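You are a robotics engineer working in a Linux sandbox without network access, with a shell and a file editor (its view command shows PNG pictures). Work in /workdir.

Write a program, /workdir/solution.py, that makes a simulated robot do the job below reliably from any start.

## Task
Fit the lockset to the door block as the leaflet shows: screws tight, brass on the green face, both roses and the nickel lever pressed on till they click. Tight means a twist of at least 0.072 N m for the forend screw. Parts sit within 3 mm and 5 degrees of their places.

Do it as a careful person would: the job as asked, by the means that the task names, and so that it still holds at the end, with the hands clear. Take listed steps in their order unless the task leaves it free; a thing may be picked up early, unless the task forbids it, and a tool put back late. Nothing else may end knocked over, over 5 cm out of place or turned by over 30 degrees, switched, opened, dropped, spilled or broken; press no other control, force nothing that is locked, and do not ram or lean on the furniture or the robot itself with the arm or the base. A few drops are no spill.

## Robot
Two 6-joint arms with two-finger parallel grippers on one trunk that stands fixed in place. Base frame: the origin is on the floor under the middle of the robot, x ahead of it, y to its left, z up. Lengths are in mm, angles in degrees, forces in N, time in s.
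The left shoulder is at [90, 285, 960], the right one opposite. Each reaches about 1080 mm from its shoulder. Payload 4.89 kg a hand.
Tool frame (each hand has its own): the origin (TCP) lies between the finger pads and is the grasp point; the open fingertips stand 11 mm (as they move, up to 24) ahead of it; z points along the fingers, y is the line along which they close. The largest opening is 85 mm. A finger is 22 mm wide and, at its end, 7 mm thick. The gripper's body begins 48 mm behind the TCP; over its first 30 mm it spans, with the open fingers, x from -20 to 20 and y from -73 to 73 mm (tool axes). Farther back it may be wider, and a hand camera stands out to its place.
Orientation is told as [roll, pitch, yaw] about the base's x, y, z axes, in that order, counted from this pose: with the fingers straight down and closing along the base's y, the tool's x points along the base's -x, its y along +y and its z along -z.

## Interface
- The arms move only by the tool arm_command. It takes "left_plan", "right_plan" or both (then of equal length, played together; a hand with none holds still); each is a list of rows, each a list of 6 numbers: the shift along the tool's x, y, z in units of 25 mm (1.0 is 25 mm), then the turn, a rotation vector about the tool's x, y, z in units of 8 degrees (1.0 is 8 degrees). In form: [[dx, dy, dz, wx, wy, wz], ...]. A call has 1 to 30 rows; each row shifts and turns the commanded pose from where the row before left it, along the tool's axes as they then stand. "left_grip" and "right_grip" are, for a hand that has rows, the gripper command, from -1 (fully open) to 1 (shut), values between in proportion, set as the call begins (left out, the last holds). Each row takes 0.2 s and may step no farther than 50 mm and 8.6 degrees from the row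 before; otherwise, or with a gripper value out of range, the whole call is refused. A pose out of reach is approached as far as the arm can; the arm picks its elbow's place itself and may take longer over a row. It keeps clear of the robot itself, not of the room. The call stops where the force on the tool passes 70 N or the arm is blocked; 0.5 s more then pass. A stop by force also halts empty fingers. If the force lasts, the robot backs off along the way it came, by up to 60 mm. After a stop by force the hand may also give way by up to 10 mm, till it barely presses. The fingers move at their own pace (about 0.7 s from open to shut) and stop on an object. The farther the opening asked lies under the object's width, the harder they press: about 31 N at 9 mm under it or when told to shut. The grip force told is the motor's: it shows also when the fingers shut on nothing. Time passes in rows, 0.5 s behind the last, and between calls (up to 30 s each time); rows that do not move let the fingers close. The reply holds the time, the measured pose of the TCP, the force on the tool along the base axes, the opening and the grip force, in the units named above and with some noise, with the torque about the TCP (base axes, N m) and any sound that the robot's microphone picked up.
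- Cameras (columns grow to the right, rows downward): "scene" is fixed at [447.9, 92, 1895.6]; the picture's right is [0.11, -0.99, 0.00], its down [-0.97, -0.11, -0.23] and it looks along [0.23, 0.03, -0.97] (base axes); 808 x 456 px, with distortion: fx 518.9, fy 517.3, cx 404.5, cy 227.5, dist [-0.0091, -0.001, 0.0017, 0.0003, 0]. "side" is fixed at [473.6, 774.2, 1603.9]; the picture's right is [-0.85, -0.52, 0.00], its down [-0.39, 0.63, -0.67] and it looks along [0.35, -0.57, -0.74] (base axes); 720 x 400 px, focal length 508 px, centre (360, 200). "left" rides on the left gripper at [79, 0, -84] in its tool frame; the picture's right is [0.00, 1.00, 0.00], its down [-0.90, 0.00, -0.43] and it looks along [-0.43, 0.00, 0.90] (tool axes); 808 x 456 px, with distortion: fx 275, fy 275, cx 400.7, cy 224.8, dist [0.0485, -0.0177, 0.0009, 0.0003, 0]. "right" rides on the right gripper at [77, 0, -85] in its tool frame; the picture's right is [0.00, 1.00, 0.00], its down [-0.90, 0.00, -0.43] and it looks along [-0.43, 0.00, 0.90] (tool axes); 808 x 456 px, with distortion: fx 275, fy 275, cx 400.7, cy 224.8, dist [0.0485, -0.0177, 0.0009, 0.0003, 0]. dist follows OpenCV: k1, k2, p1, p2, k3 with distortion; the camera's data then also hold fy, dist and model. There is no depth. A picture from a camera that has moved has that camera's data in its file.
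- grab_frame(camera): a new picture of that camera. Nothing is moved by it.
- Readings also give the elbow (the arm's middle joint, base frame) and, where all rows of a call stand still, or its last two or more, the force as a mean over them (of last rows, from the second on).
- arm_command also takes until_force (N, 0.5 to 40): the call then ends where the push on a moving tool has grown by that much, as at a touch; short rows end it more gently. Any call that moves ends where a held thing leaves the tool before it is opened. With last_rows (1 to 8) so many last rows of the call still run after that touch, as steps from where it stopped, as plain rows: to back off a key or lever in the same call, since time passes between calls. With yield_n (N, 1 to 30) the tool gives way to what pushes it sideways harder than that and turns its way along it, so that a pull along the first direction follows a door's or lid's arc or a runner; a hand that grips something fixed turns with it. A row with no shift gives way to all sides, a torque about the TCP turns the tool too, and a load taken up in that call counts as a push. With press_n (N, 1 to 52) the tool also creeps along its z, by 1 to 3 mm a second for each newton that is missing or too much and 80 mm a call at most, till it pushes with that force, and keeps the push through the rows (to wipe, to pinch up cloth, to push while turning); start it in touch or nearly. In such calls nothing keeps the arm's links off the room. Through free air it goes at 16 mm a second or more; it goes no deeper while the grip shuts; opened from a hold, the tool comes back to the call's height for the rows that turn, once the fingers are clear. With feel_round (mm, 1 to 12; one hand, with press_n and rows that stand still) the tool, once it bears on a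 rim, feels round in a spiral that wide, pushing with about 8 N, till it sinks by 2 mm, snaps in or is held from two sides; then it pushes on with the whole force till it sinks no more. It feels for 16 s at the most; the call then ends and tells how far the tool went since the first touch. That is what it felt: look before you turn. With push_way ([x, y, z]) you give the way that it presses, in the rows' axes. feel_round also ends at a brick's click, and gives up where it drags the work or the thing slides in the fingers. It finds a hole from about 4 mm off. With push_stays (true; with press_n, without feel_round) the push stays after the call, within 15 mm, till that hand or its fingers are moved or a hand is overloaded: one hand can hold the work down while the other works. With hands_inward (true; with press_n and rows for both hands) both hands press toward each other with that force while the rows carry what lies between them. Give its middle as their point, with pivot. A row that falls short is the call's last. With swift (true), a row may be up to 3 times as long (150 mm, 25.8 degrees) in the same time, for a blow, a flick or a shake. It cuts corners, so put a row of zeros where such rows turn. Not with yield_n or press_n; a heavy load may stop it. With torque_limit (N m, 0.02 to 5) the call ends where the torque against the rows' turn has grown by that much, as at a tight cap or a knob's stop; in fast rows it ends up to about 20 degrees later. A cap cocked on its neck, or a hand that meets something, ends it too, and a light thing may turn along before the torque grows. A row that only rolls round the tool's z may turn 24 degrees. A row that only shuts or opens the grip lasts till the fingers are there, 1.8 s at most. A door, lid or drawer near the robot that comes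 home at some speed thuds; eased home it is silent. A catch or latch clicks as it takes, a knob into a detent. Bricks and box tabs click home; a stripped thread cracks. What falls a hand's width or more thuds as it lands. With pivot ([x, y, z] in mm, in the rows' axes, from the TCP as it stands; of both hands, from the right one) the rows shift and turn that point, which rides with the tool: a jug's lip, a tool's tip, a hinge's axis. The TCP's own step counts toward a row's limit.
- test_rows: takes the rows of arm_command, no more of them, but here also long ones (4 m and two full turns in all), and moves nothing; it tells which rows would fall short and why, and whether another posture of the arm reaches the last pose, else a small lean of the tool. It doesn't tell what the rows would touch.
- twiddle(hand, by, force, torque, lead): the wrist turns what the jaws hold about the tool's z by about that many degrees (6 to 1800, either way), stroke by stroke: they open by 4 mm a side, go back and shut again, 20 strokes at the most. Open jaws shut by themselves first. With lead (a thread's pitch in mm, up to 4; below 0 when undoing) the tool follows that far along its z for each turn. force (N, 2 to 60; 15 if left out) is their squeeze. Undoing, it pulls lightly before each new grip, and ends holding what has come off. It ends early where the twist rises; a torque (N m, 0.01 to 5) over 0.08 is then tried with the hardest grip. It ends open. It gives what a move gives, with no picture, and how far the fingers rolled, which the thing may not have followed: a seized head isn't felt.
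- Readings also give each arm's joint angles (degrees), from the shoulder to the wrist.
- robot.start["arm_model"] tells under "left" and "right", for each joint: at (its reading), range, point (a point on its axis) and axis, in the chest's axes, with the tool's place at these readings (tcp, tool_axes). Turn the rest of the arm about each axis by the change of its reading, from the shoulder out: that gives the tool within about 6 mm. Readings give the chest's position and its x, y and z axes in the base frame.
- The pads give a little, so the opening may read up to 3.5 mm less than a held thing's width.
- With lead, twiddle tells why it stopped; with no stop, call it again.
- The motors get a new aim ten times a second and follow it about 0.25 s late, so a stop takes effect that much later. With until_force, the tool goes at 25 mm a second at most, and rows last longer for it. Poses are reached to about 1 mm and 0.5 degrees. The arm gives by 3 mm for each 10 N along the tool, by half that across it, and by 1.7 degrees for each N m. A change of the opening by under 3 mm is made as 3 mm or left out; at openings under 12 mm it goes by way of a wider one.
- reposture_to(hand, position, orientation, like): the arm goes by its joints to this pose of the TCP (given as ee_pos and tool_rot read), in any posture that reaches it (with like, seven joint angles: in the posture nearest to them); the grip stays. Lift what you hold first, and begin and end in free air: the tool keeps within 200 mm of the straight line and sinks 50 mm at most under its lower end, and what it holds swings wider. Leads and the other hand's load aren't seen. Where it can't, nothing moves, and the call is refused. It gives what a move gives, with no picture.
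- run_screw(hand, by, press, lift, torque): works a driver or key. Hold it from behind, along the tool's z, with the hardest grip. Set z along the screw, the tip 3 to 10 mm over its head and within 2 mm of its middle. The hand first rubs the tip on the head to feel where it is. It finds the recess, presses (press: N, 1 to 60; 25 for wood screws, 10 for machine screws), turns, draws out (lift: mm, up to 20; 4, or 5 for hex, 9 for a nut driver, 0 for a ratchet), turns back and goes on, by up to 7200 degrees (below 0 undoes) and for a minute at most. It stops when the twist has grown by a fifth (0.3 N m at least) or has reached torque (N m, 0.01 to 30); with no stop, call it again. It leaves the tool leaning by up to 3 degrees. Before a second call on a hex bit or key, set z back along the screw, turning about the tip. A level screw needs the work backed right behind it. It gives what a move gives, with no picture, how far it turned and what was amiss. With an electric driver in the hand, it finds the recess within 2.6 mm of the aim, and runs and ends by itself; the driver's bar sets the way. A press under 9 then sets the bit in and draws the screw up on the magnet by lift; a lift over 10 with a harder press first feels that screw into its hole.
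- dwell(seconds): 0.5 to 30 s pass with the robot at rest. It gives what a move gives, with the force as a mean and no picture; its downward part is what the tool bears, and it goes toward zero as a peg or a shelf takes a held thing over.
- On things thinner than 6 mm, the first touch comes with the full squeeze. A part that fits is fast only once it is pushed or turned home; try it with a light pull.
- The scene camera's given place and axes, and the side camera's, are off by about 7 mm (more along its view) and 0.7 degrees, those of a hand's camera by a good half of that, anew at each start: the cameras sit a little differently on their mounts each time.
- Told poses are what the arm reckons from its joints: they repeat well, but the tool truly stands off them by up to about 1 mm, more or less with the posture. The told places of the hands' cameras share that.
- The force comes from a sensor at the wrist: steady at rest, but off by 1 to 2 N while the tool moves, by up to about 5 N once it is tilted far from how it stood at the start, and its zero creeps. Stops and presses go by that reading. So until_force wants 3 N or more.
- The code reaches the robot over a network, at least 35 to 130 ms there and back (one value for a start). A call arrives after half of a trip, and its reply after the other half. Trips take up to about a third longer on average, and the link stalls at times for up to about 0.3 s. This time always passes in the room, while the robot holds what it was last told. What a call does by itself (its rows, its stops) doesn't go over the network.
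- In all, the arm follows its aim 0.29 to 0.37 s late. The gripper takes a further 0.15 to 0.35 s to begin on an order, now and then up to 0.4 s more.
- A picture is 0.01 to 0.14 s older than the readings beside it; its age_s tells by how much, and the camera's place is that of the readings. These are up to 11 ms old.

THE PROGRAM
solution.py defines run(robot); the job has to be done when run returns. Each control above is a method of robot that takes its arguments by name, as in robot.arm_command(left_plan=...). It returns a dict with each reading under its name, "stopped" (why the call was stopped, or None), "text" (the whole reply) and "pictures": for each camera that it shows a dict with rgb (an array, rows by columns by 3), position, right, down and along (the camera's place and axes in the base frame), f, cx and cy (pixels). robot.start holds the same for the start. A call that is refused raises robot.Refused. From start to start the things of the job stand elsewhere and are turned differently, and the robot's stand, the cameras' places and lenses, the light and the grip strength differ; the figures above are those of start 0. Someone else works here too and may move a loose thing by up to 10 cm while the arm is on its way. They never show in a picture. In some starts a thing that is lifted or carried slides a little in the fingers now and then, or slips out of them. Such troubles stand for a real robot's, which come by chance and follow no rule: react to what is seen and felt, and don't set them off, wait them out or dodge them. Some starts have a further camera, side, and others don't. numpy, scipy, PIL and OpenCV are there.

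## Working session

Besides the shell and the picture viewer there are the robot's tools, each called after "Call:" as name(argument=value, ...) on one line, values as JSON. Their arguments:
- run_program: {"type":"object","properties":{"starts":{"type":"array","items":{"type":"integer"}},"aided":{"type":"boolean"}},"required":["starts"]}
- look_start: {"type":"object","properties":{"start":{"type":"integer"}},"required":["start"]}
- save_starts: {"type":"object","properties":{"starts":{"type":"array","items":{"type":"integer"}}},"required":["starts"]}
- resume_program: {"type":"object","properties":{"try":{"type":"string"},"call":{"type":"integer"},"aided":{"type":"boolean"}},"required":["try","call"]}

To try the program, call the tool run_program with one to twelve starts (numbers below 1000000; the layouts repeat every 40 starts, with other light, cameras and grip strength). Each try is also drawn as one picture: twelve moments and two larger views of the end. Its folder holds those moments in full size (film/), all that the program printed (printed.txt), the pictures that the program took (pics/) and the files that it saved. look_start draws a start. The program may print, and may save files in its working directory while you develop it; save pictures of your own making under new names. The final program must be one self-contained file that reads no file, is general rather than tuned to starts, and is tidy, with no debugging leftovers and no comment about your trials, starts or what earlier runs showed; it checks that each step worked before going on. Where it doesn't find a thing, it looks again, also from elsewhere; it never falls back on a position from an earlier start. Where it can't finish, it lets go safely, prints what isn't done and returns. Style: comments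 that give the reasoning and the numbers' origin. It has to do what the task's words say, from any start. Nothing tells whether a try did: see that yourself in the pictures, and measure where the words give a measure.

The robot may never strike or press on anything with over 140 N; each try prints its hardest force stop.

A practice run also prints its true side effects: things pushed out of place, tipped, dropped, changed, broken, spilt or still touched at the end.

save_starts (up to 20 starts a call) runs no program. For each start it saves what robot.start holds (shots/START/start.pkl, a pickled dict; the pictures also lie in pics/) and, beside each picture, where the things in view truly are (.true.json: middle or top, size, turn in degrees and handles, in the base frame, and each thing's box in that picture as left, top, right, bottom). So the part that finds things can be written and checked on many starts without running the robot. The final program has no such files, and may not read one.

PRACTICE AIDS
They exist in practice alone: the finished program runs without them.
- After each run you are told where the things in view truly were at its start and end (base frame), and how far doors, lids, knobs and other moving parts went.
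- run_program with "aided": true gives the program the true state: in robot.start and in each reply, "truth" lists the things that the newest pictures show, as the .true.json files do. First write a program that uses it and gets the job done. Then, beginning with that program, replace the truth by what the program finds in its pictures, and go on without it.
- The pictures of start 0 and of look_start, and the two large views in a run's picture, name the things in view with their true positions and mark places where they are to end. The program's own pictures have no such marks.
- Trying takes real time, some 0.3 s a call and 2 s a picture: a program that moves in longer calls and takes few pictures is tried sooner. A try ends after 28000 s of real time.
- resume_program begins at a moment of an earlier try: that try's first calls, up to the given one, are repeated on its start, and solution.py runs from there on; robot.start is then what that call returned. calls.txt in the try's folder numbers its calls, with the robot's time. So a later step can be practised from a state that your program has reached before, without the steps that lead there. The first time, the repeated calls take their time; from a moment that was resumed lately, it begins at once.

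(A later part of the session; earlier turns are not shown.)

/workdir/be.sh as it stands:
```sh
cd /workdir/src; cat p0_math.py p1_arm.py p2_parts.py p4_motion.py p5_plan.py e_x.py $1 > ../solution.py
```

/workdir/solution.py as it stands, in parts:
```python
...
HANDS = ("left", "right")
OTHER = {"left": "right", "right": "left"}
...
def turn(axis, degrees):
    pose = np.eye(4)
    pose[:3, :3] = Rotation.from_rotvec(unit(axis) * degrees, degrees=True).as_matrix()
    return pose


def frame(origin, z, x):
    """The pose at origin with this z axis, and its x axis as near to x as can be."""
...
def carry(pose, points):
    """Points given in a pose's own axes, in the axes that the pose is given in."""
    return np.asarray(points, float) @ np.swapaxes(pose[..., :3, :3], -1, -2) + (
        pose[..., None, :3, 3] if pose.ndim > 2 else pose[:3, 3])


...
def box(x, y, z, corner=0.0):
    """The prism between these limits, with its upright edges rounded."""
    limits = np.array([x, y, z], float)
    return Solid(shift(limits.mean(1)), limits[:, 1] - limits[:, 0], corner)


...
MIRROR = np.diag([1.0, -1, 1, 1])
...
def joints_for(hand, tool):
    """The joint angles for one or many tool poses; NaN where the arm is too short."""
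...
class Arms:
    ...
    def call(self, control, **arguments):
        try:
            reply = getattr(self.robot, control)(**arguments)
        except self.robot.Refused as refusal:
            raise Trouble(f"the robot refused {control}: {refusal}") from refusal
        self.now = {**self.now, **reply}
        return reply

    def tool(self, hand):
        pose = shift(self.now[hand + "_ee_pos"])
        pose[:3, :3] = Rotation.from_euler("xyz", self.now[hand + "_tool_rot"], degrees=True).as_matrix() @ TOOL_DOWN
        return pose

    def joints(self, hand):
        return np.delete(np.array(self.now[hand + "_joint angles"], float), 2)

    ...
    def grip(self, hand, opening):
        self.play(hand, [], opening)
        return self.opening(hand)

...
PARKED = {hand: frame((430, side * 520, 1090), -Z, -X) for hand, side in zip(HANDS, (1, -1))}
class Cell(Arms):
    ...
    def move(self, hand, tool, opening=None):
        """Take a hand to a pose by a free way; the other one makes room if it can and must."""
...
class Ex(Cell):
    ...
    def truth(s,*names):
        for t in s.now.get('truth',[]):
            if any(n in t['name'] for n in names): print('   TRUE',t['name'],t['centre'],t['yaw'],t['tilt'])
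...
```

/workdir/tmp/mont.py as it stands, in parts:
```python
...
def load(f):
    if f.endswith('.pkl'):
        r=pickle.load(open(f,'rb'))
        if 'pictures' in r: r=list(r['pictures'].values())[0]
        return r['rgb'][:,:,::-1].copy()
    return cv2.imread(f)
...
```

Call:
run_program(starts=[0,1,2,3,4,5,6,7,8,9], aided=true)

```text
start 0: the program ran to its end; ended at 71 s after 38 calls; force stops 0; side effects: none; picture: runs/027_start0/film.png
truly, at the start (base frame, mm): mortise lock middle [842.0, 338.0, 780.0], turned -79.0 degrees; brass lever middle [664.0, 379.0, 729.0], turned 12.0 degrees; thumbturn cylinder middle [620.0, 72.0, 757.0], turned 157.0 degrees; forend screw middle [749.0, -122.0, 723.0], turned -146.0 degrees; forend screw middle [746.0, 236.0, 723.0], turned 109.0 degrees; brass rose middle [661.0, 219.0, 725.0], turned -175.0 degrees; nickel rose middle [882.0, 12.0, 725.0], turned 80.0 degrees; nickel lever middle [690.0, -228.0, 729.0], turned -52.0 degrees; drilled block middle [680.0, -50.0, 729.0], turned -90.0 degrees; electric cross screwdriver middle [918.0, -172.0, 879.0], turned -69.0 degrees
truly, at the end (base frame, mm): mortise lock middle [842.0, 338.0, 780.0], turned -79.0 degrees; brass lever middle [665.0, 379.0, 729.0], turned 12.0 degrees; thumbturn cylinder middle [620.0, 72.0, 757.0], turned 157.0 degrees; forend screw middle [749.0, -122.0, 723.0], turned -146.0 degrees; forend screw middle [746.0, 236.0, 723.0], turned 109.0 degrees; brass rose middle [661.0, 219.0, 725.0], turned -175.0 degrees; nickel rose middle [882.0, 12.0, 725.0], turned 80.0 degrees; nickel lever middle [633.0, -223.0, 729.0], turned -50.0 degrees; slotted block middle [842.0, 338.0, 742.0], turned -79.0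 degrees
truly, parts that move: way bar (green end pushed in: it drives in; red: o slides from -5 (shut) to 5 (open) mm: 5 at the start, 5 to 5 on the way, 5 at the end; electric cross screwdriver shaft turns from 0 (shut) to 360 (open) degrees: -0 at the start, -0 to -0 on the way, -0 at the end
MOVED {'name': 'nickel lever', 'centre': [690.0, -228.0, 729.0], 'size': [110.0, 19.0, 56.0], 'yaw': -52.0, 'tilt': 90, 'foot_top_z': [720.0, 739.0]} [{'name': 'nickel lever', 'centre': [633.0, -223.0, 729.0], 'size': [110.0, 19.0, 56.0], 'yaw': -50.0, 'tilt': 90, 'foot_top_z': [720.0, 739.0]}]
brass lever grip 30.6 18.7
SLIP 0 [-1.7 -1.7 -0.4] 0.0 91 18.7 None None

start 1: the program ran to its end; ended at 91 s after 48 calls; force stops 0; side effects: none; picture: runs/027_start1/film.png
truly, at the start (base frame, mm): mortise lock middle [855.0, 77.0, 780.0], turned -82.0 degrees; brass lever middle [650.0, 178.0, 729.0], turned 5.0 degrees; thumbturn cylinder middle [753.0, -203.0, 757.0], turned -39.0 degrees; forend screw middle [789.0, -388.0, 723.0], turned -135.0 degrees; forend screw middle [729.0, -18.0, 723.0], turned -159.0 degrees; brass rose middle [929.0, -69.0, 725.0], turned 1.0 degrees; nickel rose middle [589.0, -145.0, 725.0], turned -114.0 degrees; nickel lever middle [690.0, -525.0, 729.0], turned -116.0 degrees; drilled block middle [680.0, -300.0, 729.0], turned -90.0 degrees; electric cross screwdriver middle [964.0, -339.0, 879.0], turned -73.0 degrees; way bar (green end pushed in: it drives in; red: o middle [959.0, -341.0, 828.0], slid to 5.0 (shut -5.0, open 5.0); cross screwdriver middle [990.0, -419.0, 821.0], turned -73.0 degrees; electric cross screwdriver shaft middle [964.0, -339.0, 775.0], turned to -0.0 degrees (shut 0.0,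 open 360.0)
truly, at the end (base frame, mm): mortise lock middle [855.0, 77.0, 780.0], turned -82.0 degrees; brass lever middle [651.0, 178.0, 729.0], turned 5.0 degrees; thumbturn cylinder middle [753.0, -203.0, 757.0], turned -39.0 degrees; forend screw middle [789.0, -388.0, 723.0], turned -135.0 degrees; forend screw middle [729.0, -18.0, 723.0], turned -159.0 degrees; brass rose middle [929.0, -69.0, 725.0], turned 1.0 degrees; nickel rose middle [589.0, -145.0, 725.0], turned -114.0 degrees; nickel lever middle [690.0, -525.0, 729.0], turned -116.0 degrees; slotted block middle [855.0, 77.0, 742.0], turned -82.0 degrees
truly, parts that move: way bar (green end pushed in: it drives in; red: o slides from -5 (shut) to 5 (open) mm: 5 at the start, 5 to 5 on the way, 5 at the end; electric cross screwdriver shaft turns from 0 (shut) to 360 (open) degrees: -0 at the start, -0 to -0 on the way, -0 at the end
nickel lever grip 32.8 18.9
brass lever grip 33.4 18.9

start 2: the program ran to its end; ended at 89 s after 48 calls; force stops 0; side effects: none; picture: runs/027_start2/film.png
truly, at the start (base frame, mm): mortise lock middle [861.0, 215.0, 780.0], turned -92.0 degrees; brass lever middle [705.0, 365.0, 729.0], turned 0.0 degrees; thumbturn cylinder middle [756.0, -111.0, 757.0], turned -23.0 degrees; forend screw middle [650.0, 191.0, 723.0], turned 75.0 degrees; forend screw middle [683.0, 184.0, 723.0], turned 150.0 degrees; brass rose middle [930.0, 421.0, 725.0], turned -124.0 degrees; nickel rose middle [617.0, 23.0, 725.0], turned -92.0 degrees; nickel lever middle [672.0, -291.0, 729.0], turned -80.0 degrees
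truly, at the end (base frame, mm): mortise lock middle [861.0, 215.0, 780.0], turned -92.0 degrees; brass lever middle [706.0, 365.0, 729.0], turned 0.0 degrees; thumbturn cylinder middle [756.0, -111.0, 757.0], turned -23.0 degrees; forend screw middle [650.0, 191.0, 723.0], turned 75.0 degrees; forend screw middle [683.0, 184.0, 723.0], turned 150.0 degrees; brass rose middle [930.0, 421.0, 725.0], turned -124.0 degrees; nickel rose middle [617.0, 23.0, 725.0], turned -92.0 degrees; nickel lever middle [664.0, -304.0, 729.0], turned 164.0 degrees; slotted block middle [861.0, 215.0, 742.0], turned -92.0 degrees
truly, parts that move: way bar (green end pushed in: it drives in; red: o slides from -5 (shut) to 5 (open) mm: 5 at the start, 5 to 5 on the way, 5 at the end; electric cross screwdriver shaft turns from 0 (shut) to 360 (open) degrees: -0 at the start, -0 to -0 on the way, -0 at the end
nickel lever grip 35.9 18.8
SLIP 3 [-32.  -16.6 198.1] 235.0 131 0.0 stopped in row 3 (right hand): the held thing left the tool; the commanded pose is now the measured one thud
SLIP 4 [-7.2 -5.7 99.8] 239.0 90 0.0 None thud
SLIP 5 [-7.9 -6.2 20.1] 239.0 90 0.0 None thud
brass lever grip 35.7 18.8
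SLIP 1 [-0.1 -0.5  4.3] 0.0 93 18.8 None thud
SLIP 2 [ 0.5 -0.4  3.8] 0.0 94 18.8 None thud
SLIP 3 [ 0.5 -0.3  3.7] 0.0 93 18.8 None thud
SLIP 4 [-0.1 -0.6  4.2] 0.0 94 18.8 None thud
SLIP 5 [ 0.6 -0.9  3.6] 0.0 94 18.8 None thud

start 3: the program ran to its end; ended at 89 s after 48 calls; force stops 0; side effects: none; picture: runs/027_start3/film.png
truly, at the start (base frame, mm): mortise lock middle [798.0, 259.0, 780.0], turned -79.0 degrees; brass lever middle [632.0, 318.0, 729.0], turned -9.0 degrees; thumbturn cylinder middle [764.0, -264.0, 757.0], turned -57.0 degrees; forend screw middle [770.0, -77.0, 723.0], turned -139.0 degrees; forend screw middle [883.0, -86.0, 723.0], turned -48.0 degrees; brass rose middle [804.0, 383.0, 725.0], turned 177.0 degrees; nickel rose middle [817.0, 119.0, 725.0], turned -117.0 degrees; nickel lever middle [580.0, -350.0, 729.0], turned -105.0 degrees; drilled block middle [630.0, -150.0, 729.0], turned -90.0 degrees
truly, at the end (base frame, mm): mortise lock middle [798.0, 259.0, 780.0], turned -79.0 degrees; brass lever middle [631.0, 318.0, 729.0], turned -9.0 degrees; thumbturn cylinder middle [764.0, -264.0, 757.0], turned -57.0 degrees; forend screw middle [770.0, -77.0, 723.0], turned -139.0 degrees; forend screw middle [883.0, -86.0, 723.0], turned -48.0 degrees; brass rose middle [804.0, 383.0, 725.0], turned 177.0 degrees; nickel rose middle [817.0, 119.0, 725.0], turned -117.0 degrees; nickel lever middle [579.0, -351.0, 729.0], turned -105.0 degrees; slotted block middle [798.0, 259.0, 742.0], turned -79.0 degrees
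truly, parts that move: way bar (green end pushed in: it drives in; red: o slides from -5 (shut) to 5 (open) mm: 5 at the start, 5 to 5 on the way, 5 at the end; electric cross screwdriver shaft turns from 0 (shut) to 360 (open) degrees: -0 at the start, -0 to -0 on the way, -0 at the end
nickel lever grip 35.9 18.8
brass lever grip 36.0 18.8
SLIP 1 [0.1 1.  3.6] 0.0 93 18.8 None None
SLIP 2 [-0.5  1.   7.8] 0.0 97 18.8 None None
SLIP 3 [-0.7  1.6  7.5] 0.0 97 18.8 None None
SLIP 4 [-0.2  1.4  8.3] 0.0 97 18.8 None None
SLIP 5 [0.1 1.  7.6] 0.0 97 18.8 None None

start 4: the program ran to its end; ended at 85 s after 48 calls; force stops 0; side effects: none; picture: runs/027_start4/film.png
truly, at the start (base frame, mm): mortise lock middle [866.0, 225.0, 780.0], turned -91.0 degrees; brass lever middle [731.0, 344.0, 729.0], turned 1.0 degrees; thumbturn cylinder middle [769.0, -13.0, 757.0], turned -140.0 degrees; forend screw middle [621.0, 19.0, 723.0], turned -110.0 degrees; forend screw middle [678.0, 180.0, 723.0], turned -161.0 degrees; brass rose middle [889.0, 355.0, 725.0], turned -175.0 degrees; nickel rose middle [601.0, -161.0, 725.0], turned 112.0 degrees; nickel lever middle [771.0, -196.0, 729.0], turned -113.0 degrees
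truly, at the end (base frame, mm): mortise lock middle [866.0, 225.0, 780.0], turned -91.0 degrees; brass lever middle [732.0, 344.0, 729.0], turned 1.0 degrees; thumbturn cylinder middle [769.0, -13.0, 757.0], turned -140.0 degrees; forend screw middle [621.0, 19.0, 723.0], turned -110.0 degrees; forend screw middle [678.0, 180.0, 723.0], turned -161.0 degrees; brass rose middle [889.0, 355.0, 725.0], turned -175.0 degrees; nickel rose middle [601.0, -161.0, 725.0], turned 112.0 degrees; nickel lever middle [771.0, -197.0, 729.0], turned -113.0 degrees; slotted block middle [866.0, 225.0, 742.0], turned -91.0 degrees
truly, parts that move: way bar (green end pushed in: it drives in; red: o slides from -5 (shut) to 5 (open) mm: 5 at the start, 5 to 5 on the way, 5 at the end; electric cross screwdriver shaft turns from 0 (shut) to 360 (open) degrees: -0 at the start, -0 to -0 on the way, -0 at the end
nickel lever grip 39.1 18.8
SLIP 1 [1.  0.9 1.4] 0.0 86 18.8 None None
SLIP 2 [0.8 0.2 1.5] 0.0 86 18.8 None None
SLIP 3 [0.6 0.7 0.8] 0.0 86 18.8 None None
SLIP 4 [0.5 0.1 1. ] 0.0 86 18.8 None None
SLIP 5 [0.4 0.2 1.4] 0.0 86 18.8 None None
brass lever grip 38.7 18.8
SLIP 2 [0.6 0.9 2.6] 0.0 92 18.8 None None
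SLIP 3 [0.6 0.9 2.2] 0.0 92 18.8 None None
SLIP 4 [0.  1.1 2.2] 0.0 92 18.8 None None
SLIP 5 [-0.1  0.8  2.6] 0.0 93 18.8 None None

start 5: the program ran to its end; ended at 90 s after 48 calls; force stops 0; side effects: none; picture: runs/027_start5/film.png
truly, at the start (base frame, mm): mortise lock middle [826.0, 236.0, 780.0], turned -95.0 degrees; brass lever middle [653.0, 345.0, 729.0], turned -2.0 degrees; thumbturn cylinder middle [563.0, -198.0, 757.0], turned -32.0 degrees; forend screw middle [591.0, 120.0, 723.0], turned 139.0 degrees; forend screw middle [741.0, -100.0, 723.0], turned -100.0 degrees; brass rose middle [729.0, 151.0, 725.0], turned -165.0 degrees; nickel rose middle [873.0, 132.0, 725.0], turned 98.0 degrees; nickel lever middle [634.0, -309.0, 729.0], turned -83.0 degrees; slotted block middle [826.0, 236.0, 742.0], turned -95.0 degrees; drilled block middle [630.0, -150.0, 729.0], turned -90.0 degrees; electric cross screwdriver middle [870.0, -233.0, 879.0], turned -111.0 degrees; cross screwdriver middle [841.0, -312.0, 821.0], turned -111.0 degrees
truly, at the end (base frame, mm): mortise lock middle [826.0, 236.0, 780.0], turned -95.0 degrees; brass lever middle [653.0, 345.0, 729.0], turned -2.0 degrees; thumbturn cylinder middle [563.0, -198.0, 757.0], turned -32.0 degrees; forend screw middle [591.0, 120.0, 723.0], turned 139.0 degrees; forend screw middle [741.0, -100.0, 723.0], turned -100.0 degrees; brass rose middle [729.0, 151.0, 725.0], turned -165.0 degrees; nickel rose middle [873.0, 132.0, 725.0], turned 98.0 degrees; nickel lever middle [634.0, -309.0, 729.0], turned -83.0 degrees; slotted block middle [826.0, 236.0, 742.0], turned -95.0 degrees
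truly, parts that move: way bar (green end pushed in: it drives in; red: o slides from -5 (shut) to 5 (open) mm: 5 at the start, 5 to 5 on the way, 5 at the end; electric cross screwdriver shaft turns from 0 (shut) to 360 (open) degrees: -0 at the start, -0 to -0 on the way, -0 at the end
nickel lever grip 42.6 18.8
brass lever grip 42.9 18.8

start 6: the program ran to its end; ended at 86 s after 48 calls; force stops 0; side effects: none; picture: runs/027_start6/film.png
truly, at the start (base frame, mm): mortise lock middle [868.0, 177.0, 780.0], turned -94.0 degrees; brass lever middle [718.0, 323.0, 729.0], turned 8.0 degrees; thumbturn cylinder middle [617.0, -44.0, 757.0], turned -143.0 degrees; forend screw middle [624.0, -131.0, 723.0], turned 171.0 degrees; forend screw middle [592.0, -189.0, 723.0], turned 162.0 degrees; brass rose middle [697.0, 190.0, 725.0], turned -75.0 degrees; nickel rose middle [793.0, -148.0, 725.0], turned 167.0 degrees; nickel lever middle [795.0, -359.0, 729.0], turned -78.0 degrees
truly, at the end (base frame, mm): mortise lock middle [868.0, 177.0, 780.0], turned -94.0 degrees; brass lever middle [718.0, 323.0, 729.0], turned 8.0 degrees; thumbturn cylinder middle [617.0, -44.0, 757.0], turned -143.0 degrees; forend screw middle [624.0, -131.0, 723.0], turned 171.0 degrees; forend screw middle [592.0, -189.0, 723.0], turned 162.0 degrees; brass rose middle [697.0, 190.0, 725.0], turned -75.0 degrees; nickel rose middle [793.0, -148.0, 725.0], turned 167.0 degrees; nickel lever middle [794.0, -359.0, 729.0], turned -78.0 degrees; slotted block middle [868.0, 177.0, 742.0], turned -94.0 degrees
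truly, parts that move: way bar (green end pushed in: it drives in; red: o slides from -5 (shut) to 5 (open) mm: 5 at the start, 5 to 5 on the way, 5 at the end; electric cross screwdriver shaft turns from 0 (shut) to 360 (open) degrees: -0 at the start, -0 to -0 on the way, -0 at the end
nickel lever grip 41.3 18.8
brass lever grip 41.5 18.8

start 7: the program ran to its end; ended at 73 s after 38 calls; force stops 0; side effects: none; picture: runs/027_start7/film.png
truly, at the start (base frame, mm): mortise lock middle [863.0, 147.0, 780.0], turned -97.0 degrees; brass lever middle [668.0, 289.0, 729.0], turned 11.0 degrees; thumbturn cylinder middle [808.0, -204.0, 757.0], turned -43.0 degrees; forend screw middle [922.0, 41.0, 723.0], turned 150.0 degrees; forend screw middle [669.0, 132.0, 723.0], turned 179.0 degrees; brass rose middle [857.0, 389.0, 725.0], turned -144.0 degrees; nickel rose middle [605.0, -138.0, 725.0], turned -179.0 degrees; nickel lever middle [659.0, -354.0, 729.0], turned -83.0 degrees
truly, at the end (base frame, mm): mortise lock middle [863.0, 147.0, 780.0], turned -97.0 degrees; brass lever middle [667.0, 289.0, 729.0], turned 11.0 degrees; thumbturn cylinder middle [808.0, -204.0, 757.0], turned -43.0 degrees; forend screw middle [922.0, 41.0, 723.0], turned 150.0 degrees; forend screw middle [669.0, 132.0, 723.0], turned 179.0 degrees; brass rose middle [857.0, 389.0, 725.0], turned -144.0 degrees; nickel rose middle [605.0, -138.0, 725.0], turned -179.0 degrees; nickel lever middle [732.0, -306.0, 729.0], turned -70.0 degrees; slotted block middle [863.0, 147.0, 742.0], turned -97.0 degrees
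truly, parts that move: way bar (green end pushed in: it drives in; red: o slides from -5 (shut) to 5 (open) mm: 5 at the start, 5 to 5 on the way, 5 at the end; electric cross screwdriver shaft turns from 0 (shut) to 360 (open) degrees: -0 at the start, -0 to -0 on the way, -0 at the end
MOVED {'name': 'nickel lever', 'centre': [659.0, -354.0, 729.0], 'size': [110.0, 19.0, 56.0], 'yaw': -83.0, 'tilt': 90, 'foot_top_z': [720.0, 739.0]} [{'name': 'nickel lever', 'centre': [711.0, -320.0, 729.0], 'size': [110.0, 19.0, 56.0], 'yaw': -75.0, 'tilt': 90, 'foot_top_z': [720.0, 739.0]}]
brass lever grip 38.4 18.9

start 8: the program ran to its end; ended at 86 s after 48 calls; force stops 0; side effects: none; picture: runs/027_start8/film.png
truly, at the start (base frame, mm): mortise lock middle [917.0, 208.0, 780.0], turned -105.0 degrees; brass lever middle [726.0, 224.0, 729.0], turned -30.0 degrees; thumbturn cylinder middle [782.0, -110.0, 757.0], turned -6.0 degrees; forend screw middle [983.0, -86.0, 723.0], turned -53.0 degrees; forend screw middle [771.0, -282.0, 723.0], turned -149.0 degrees; brass rose middle [784.0, 414.0, 725.0], turned 147.0 degrees; nickel rose middle [637.0, -73.0, 725.0], turned -145.0 degrees; nickel lever middle [760.0, -370.0, 729.0], turned -77.0 degrees; electric cross screwdriver middle [863.0, -278.0, 879.0], turned -94.0 degrees; cross screwdriver middle [859.0, -362.0, 821.0], turned -94.0 degrees; way bar (green end pushed in: it drives in; red: o middle [859.0, -278.0, 828.0], slid to 5.0 (shut -5.0, open 5.0); electric cross screwdriver shaft middle [864.0, -278.0, 775.0], turned to -0.0 degrees (shut 0.0, open 360.0); tool block middle [862.0, -321.0, 755.0], turned -94.0 degrees; drilled block middle [730.0, -150.0, 729.0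], turned -90.0 degrees
truly, at the end (base frame, mm): mortise lock middle [917.0, 208.0, 780.0], turned -105.0 degrees; brass lever middle [726.0, 223.0, 729.0], turned -30.0 degrees; thumbturn cylinder middle [782.0, -110.0, 757.0], turned -6.0 degrees; forend screw middle [983.0, -86.0, 723.0], turned -53.0 degrees; forend screw middle [771.0, -282.0, 723.0], turned -149.0 degrees; brass rose middle [784.0, 414.0, 725.0], turned 147.0 degrees; nickel rose middle [637.0, -73.0, 725.0], turned -145.0 degrees; nickel lever middle [680.0, -401.0, 729.0], turned -74.0 degrees; slotted block middle [917.0, 208.0, 742.0], turned -105.0 degrees
truly, parts that move: way bar (green end pushed in: it drives in; red: o slides from -5 (shut) to 5 (open) mm: 5 at the start, 5 to 5 on the way, 5 at the end; electric cross screwdriver shaft turns from 0 (shut) to 360 (open) degrees: -0 at the start, -0 to -0 on the way, -0 at the end
nickel lever grip 36.5 18.8
SLIP 1 [-11.7 -85.5 177.4] 3.0 90 0.0 stopped in row 5 (right hand): the held thing left the tool; the commanded pose is now the measured one thud
SLIP 2 [-26.1 -26.2 220.3] 3.0 90 0.0 None thud
SLIP 3 [-12.4 -83.6 220.7] 3.0 90 0.0 None thud
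SLIP 4 [-13.  -84.   99.7] 3.0 90 0.0 None thud
SLIP 5 [-12.4 -84.4  20.5] 3.0 90 0.0 None thud
brass lever grip 36.7 18.8

start 9: the program ran to its end; ended at 88 s after 48 calls; force stops 0; side effects: none; picture: runs/027_start9/film.png
truly, at the start (base frame, mm): mortise lock middle [845.0, 317.0, 780.0], turned -58.0 degrees; brass lever middle [664.0, 328.0, 729.0], turned 10.0 degrees; thumbturn cylinder middle [631.0, -20.0, 757.0], turned 82.0 degrees; forend screw middle [852.0, 229.0, 723.0], turned 16.0 degrees; forend screw middle [889.0, -99.0, 723.0], turned -78.0 degrees; brass rose middle [681.0, 530.0, 725.0], turned -155.0 degrees; nickel rose middle [864.0, -38.0, 725.0], turned -107.0 degrees; nickel lever middle [663.0, -315.0, 729.0], turned -119.0 degrees; drilled block middle [650.0, -107.0, 729.0], turned -95.0 degrees; electric cross screwdriver middle [904.0, -231.0, 879.0], turned -95.0 degrees; cross screwdriver middle [897.0, -314.0, 821.0], turned -95.0 degrees
truly, at the end (base frame, mm): mortise lock middle [845.0, 317.0, 780.0], turned -58.0 degrees; brass lever middle [665.0, 328.0, 729.0], turned 10.0 degrees; thumbturn cylinder middle [631.0, -20.0, 757.0], turned 82.0 degrees; forend screw middle [852.0, 229.0, 723.0], turned 16.0 degrees; forend screw middle [889.0, -99.0, 723.0], turned -78.0 degrees; brass rose middle [681.0, 530.0, 725.0], turned -155.0 degrees; nickel rose middle [864.0, -38.0, 725.0], turned -107.0 degrees; nickel lever middle [663.0, -315.0, 729.0], turned -119.0 degrees; slotted block middle [845.0, 317.0, 742.0], turned -58.0 degrees
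truly, parts that move: way bar (green end pushed in: it drives in; red: o slides from -5 (shut) to 5 (open) mm: 5 at the start, 5 to 5 on the way, 5 at the end; electric cross screwdriver shaft turns from 0 (shut) to 360 (open) degrees: -0 at the start, -0 to -0 on the way, -0 at the end
nickel lever grip 39.4 18.8
brass lever grip 39.2 18.8
```

```bash
cd /workdir
python - <<'EOF'
import pickle,cv2,numpy as np
o,t=pickle.load(open('/workdir/runs/027_start8/survey.pkl','rb'))
ims=[p['rgb'][:,:,::-1] for h,p,_,_ in o]
cv2.imwrite('/workdir/tmp/a.png',np.vstack([np.hstack([ims[i],ims[i+4]]) for i in range(4)]))
print({k:v for k,v in o[0][1].items() if k!='rgb'})
EOF
```

```text
{'position': array([ 523.2,  470.3, 1124.6]), 'right': array([-1.4e-03,  1.0e+00, -3.0e-04]), 'down': array([0.9024, 0.0014, 0.4309]), 'along': array([ 4.309e-01,  3.000e-04, -9.024e-01]), 'f': 275.0, 'cx': 400.7, 'cy': 224.8, 'fy': 275.0, 'dist': array([ 0.0485, -0.0177,  0.0009,  0.0003,  0.    ]), 'model': 'radial', 'age_s': 0.093}
```

View /workdir/tmp/a.png

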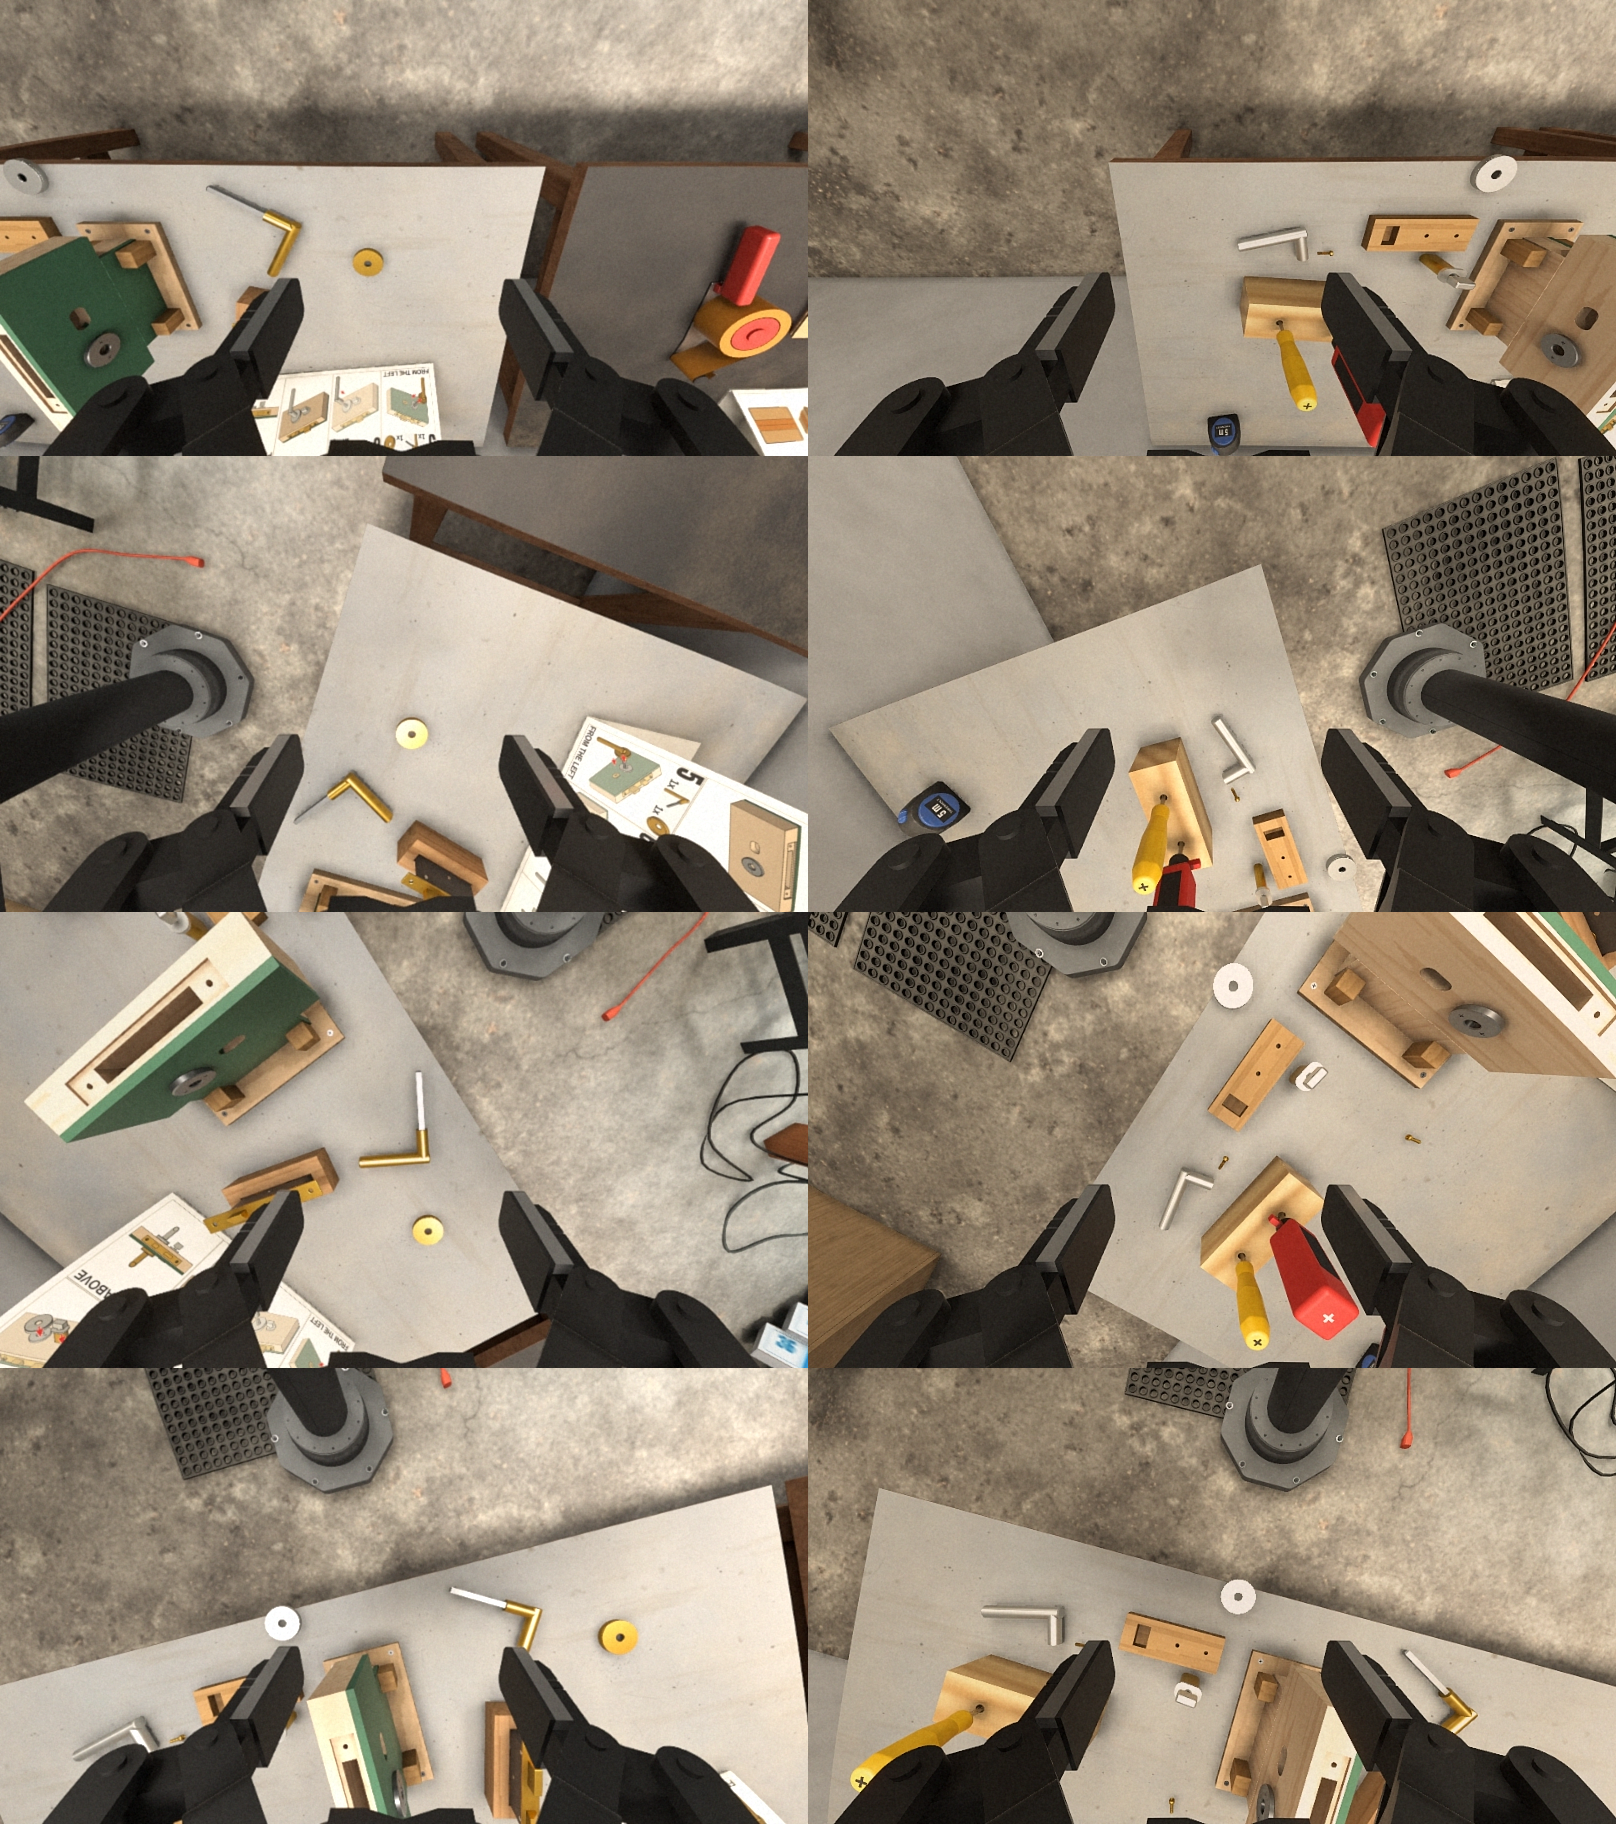

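```bash
cd /workdir && python - <<'EOF'
import pickle,glob,json
for s in range(10):
    o,t=pickle.load(open(f'/workdir/runs/027_start{s}/survey.pkl','rb'))
    print(s,[(k[:8],v[0]['centre'],v[0]['yaw'],v[0]['tilt']) for k,v in t.items() if k in('leaflet','tool block','slotted block','drilled block')], len(t['forend screw']))
print({k:(v[0]['size'],v[0].get('foot_top_z')) for k,v in t.items()})
for s in range(40):
    st=pickle.load(open(f'/workdir/shots/{s}/start.pkl','rb')); print(s,st['chest position'],st['pictures']['left']['f'],st['pictures']['left']['rgb'].shape,end='; ')
EOF
```

```text
0 [('slotted ', [842.0, 338.0, 742.0], -79.0, 0), ('drilled ', [680.0, -50.0, 729.0], -90.0, 0), ('tool blo', [934.0, -211.0, 755.0], -69.0, 0)] 2
1 [('slotted ', [855.0, 77.0, 742.0], -82.0, 0), ('drilled ', [680.0, -300.0, 729.0], -90.0, 0), ('tool blo', [977.0, -380.0, 755.0], -73.0, 0)] 2
2 [('slotted ', [861.0, 215.0, 742.0], -92.0, 0), ('drilled ', [680.0, -100.0, 729.0], -90.0, 0), ('tool blo', [835.0, -286.0, 755.0], -103.0, 0)] 2
3 [('slotted ', [798.0, 259.0, 742.0], -79.0, 0), ('leaflet', [1033.0, 282.0, 853.0], -99.0, 0), ('drilled ', [630.0, -150.0, 729.0], -90.0, 0), ('tool blo', [931.0, -299.0, 755.0], -100.0, 0)] 2
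4 [('slotted ', [866.0, 225.0, 742.0], -91.0, 0), ('drilled ', [680.0, -100.0, 729.0], -90.0, 0), ('tool blo', [991.0, -136.0, 755.0], -79.0, 0)] 2
5 [('slotted ', [826.0, 236.0, 742.0], -95.0, 0), ('leaflet', [1078.0, 225.0, 853.0], -82.0, 0), ('drilled ', [630.0, -150.0, 729.0], -90.0, 0), ('tool blo', [856.0, -273.0, 755.0], -111.0, 0)] 2
6 [('slotted ', [868.0, 177.0, 742.0], -94.0, 0), ('drilled ', [680.0, -150.0, 729.0], -90.0, 0), ('tool blo', [1010.0, -205.0, 755.0], -81.0, 0)] 2
7 [('slotted ', [863.0, 147.0, 742.0], -97.0, 0), ('drilled ', [680.0, -150.0, 729.0], -90.0, 0), ('tool blo', [953.0, -298.0, 755.0], -95.0, 0)] 2
8 [('slotted ', [917.0, 208.0, 742.0], -105.0, 0), ('drilled ', [730.0, -150.0, 729.0], -90.0, 0), ('tool blo', [862.0, -321.0, 755.0], -94.0, 0)] 2
9 [('slotted ', [845.0, 317.0, 742.0], -58.0, 0), ('drilled ', [650.0, -107.0, 729.0], -95.0, 0), ('tool blo', [901.0, -273.0, 755.0], -95.0, 0)] 2Traceback (most recent call last):
  File "<stdin>", line 5, in <module>
KeyError: 'size'
```

```bash
cd /workdir && python - <<'EOF'
import pickle,glob,json
o,t=pickle.load(open(f'/workdir/runs/027_start3/survey.pkl','rb'))
print({k:(v[0].get('size'),v[0].get('foot_top_z')) for k,v in t.items()})
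S=set()
for s in range(40):
    st=pickle.load(open(f'/workdir/shots/{s}/start.pkl','rb')); S.add((tuple(st['chest position']),st['pictures']['left']['f'],st['pictures']['left']['rgb'].shape))
    for f in glob.glob(f'/workdir/shots/{s}/pics/*.true.json'):
        for x in json.load(open(f))['things']:
            if x['name']=='leaflet': print(s,x['centre'],x['yaw'],x.get('size'))
print(S)
EOF
cat > src/e_7.py <<'EOF'
SURVEY=[((690,450),0,-15),((790,470),-80,-12),((790,290),70,0),((690,130),-10,-15),((770,170),-70,-10)]
def survey_pose(h,xy,yaw,tilt):
    T=frame((*xy,1050),-Z,-X)@turn(Z,-yaw)@turn(Y,tilt)
    return T if h=='left' else MIRROR@T@MIRROR
def run(robot):
    b=Ex(robot); b.parts=[]; b.fixtures=[box((520,1500),(-1000,1000),(720,990))]
    out=[]; truth={}
    for h in HANDS:
        b.move(OTHER[h],PARKED[OTHER[h]])
        for v in SURVEY:
            b.move(h,survey_pose(h,*v),85); r=b.call('grab_frame',camera=h); out.append((h,r['pictures'][h],b.tool(h),b.joints(OTHER[h])))
            for t in r['truth']:
                if 'screw'!=t['name'][-5:] or all(np.linalg.norm(np.subtract(t['centre'],u['centre']))>3 for u in truth.get(t['name'],[])): truth[t['name']]=truth.get(t['name'],[])*(t['name']=='forend screw')+[t]
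    pickle.dump((out,truth),open('survey.pkl','wb'))
    b.grip(h,0); print('grip',b.now[h+'_grip_force'])
EOF
sh be.sh e_7.py; python - <<'EOF'
exec(open('/workdir/solution.py').read())
for v in SURVEY: T=survey_pose('left',*v); print(joints_for('left',T),carry(T,[79,0,-84]),T[:3,:3]@[-.24,0,.97])
EOF
```

```text
{'mortise lock': ([22.0, 160.0, 97.0], [732.0, 829.0]), 'brass lever': ([110.0, 19.0, 142.0], [720.0, 739.0]), 'thumbturn cylinder': ([25.0, 38.0, 74.0], [720.0, 794.0]), 'forend screw': ([9.0, 9.0, 24.0], [716.0, 730.0]), 'brass rose': ([52.0, 52.0, 10.0], [720.0, 730.0]), 'nickel rose': ([52.0, 52.0, 10.0], [720.0, 730.0]), 'nickel lever': ([110.0, 19.0, 56.0], [720.0, 739.0]), 'slotted block': ([60.0, 150.0, 44.0], [720.0, 764.0]), 'leaflet': ([420.0, 193.0, 265.0], [720.0, 985.0]), 'drilled block': ([150.0, 56.0, 18.0], [720.0, 738.0]), 'cross screwdriver': ([32.0, 28.0, 190.0], [726.0, 916.0]), 'electric cross screwdriver': ([42.0, 42.0, 134.0], [812.0, 946.0]), 'way bar (green end pushed in: it drives in; red: o': (None, None), 'tool block': ([190.0, 70.0, 70.0], [720.0, 790.0]), 'electric cross screwdriver shaft': (None, None)}
{((-0.0, 0.2, 960.0), 275.0, (456, 808, 3)), ((0.0, -0.0, 960.0), 275.0, (456, 808, 3)), ((-0.1, -0.1, 960.0), 275.0, (456, 808, 3)), ((0.1, 0.1, 960.0), 275.0, (456, 808, 3)), ((0.1, -0.0, 960.0), 275.0, (456, 808, 3)), ((-0.1, 0.0, 960.1), 275.0, (456, 808, 3)), ((0.1, -0.2, 960.1), 275.0, (456, 808, 3)), ((0.0, -0.2, 960.0), 275.0, (456, 808, 3)), ((-0.0, -0.0, 959.9), 275.0, (456, 808, 3)), ((0.1, 0.0, 960.1), 275.0, (456, 808, 3)), ((-0.2, -0.2, 960.0), 275.0, (456, 808, 3)), ((0.1, -0.1, 960.1), 275.0, (456, 808, 3)), ((-0.0, 0.1, 959.8), 275.0, (456, 808, 3)), ((0.0, 0.1, 959.9), 275.0, (456, 808, 3)), ((-0.2, 0.0, 960.0),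 275.0, (456, 808, 3)), ((-0.1, 0.1, 960.0), 275.0, (456, 808, 3)), ((0.1, -0.0, 959.9), 275.0, (456, 808, 3)), ((0.0, 0.1, 960.0), 275.0, (456, 808, 3)), ((-0.1, 0.2, 960.2), 275.0, (456, 808, 3)), ((0.1, -0.1, 960.0), 275.0, (456, 808, 3)), ((0.2, -0.1, 960.0), 275.0, (456, 808, 3)), ((-0.0, -0.1, 959.9), 275.0, (456, 808, 3)), ((-0.1, -0.0, 959.9), 275.0, (456, 808, 3)), ((-0.1, 0.0, 960.0), 275.0, (456, 808, 3)), ((0.0, -0.1, 960.2), 275.0, (456, 808, 3)), ((0.2, 0.1, 960.0), 275.0, (456, 808, 3)), ((-0.1, -0.1, 959.9), 275.0, (456, 808, 3)), ((0.0, -0.1, 960.1), 275.0, (456, 808, 3))}
[-16.7  11.1  96.5 121.9  85.7 -16.1] [ 592.   450.  1110.7] [ 0.5  0.  -0.9]
[-18.5  32.   62.5  92.7  78.1 -98.6] [ 773.5  563.3 1115.7] [ 0.1 -0.4 -0.9]
[-0.3 34.  58.9 93.  90.  69.7] [ 763.   215.8 1134. ] [ 0.1  0.2 -1. ]
[ 13.9  19.8  85.3 120.1  91.    3.8] [ 593.4  147.  1110.7] [ 0.5 -0.1 -0.9]
[  6.2  31.9  64.  100.3  81.  -63.4] [ 738.4  256.8 1119. ] [ 0.1 -0.4 -0.9]
```

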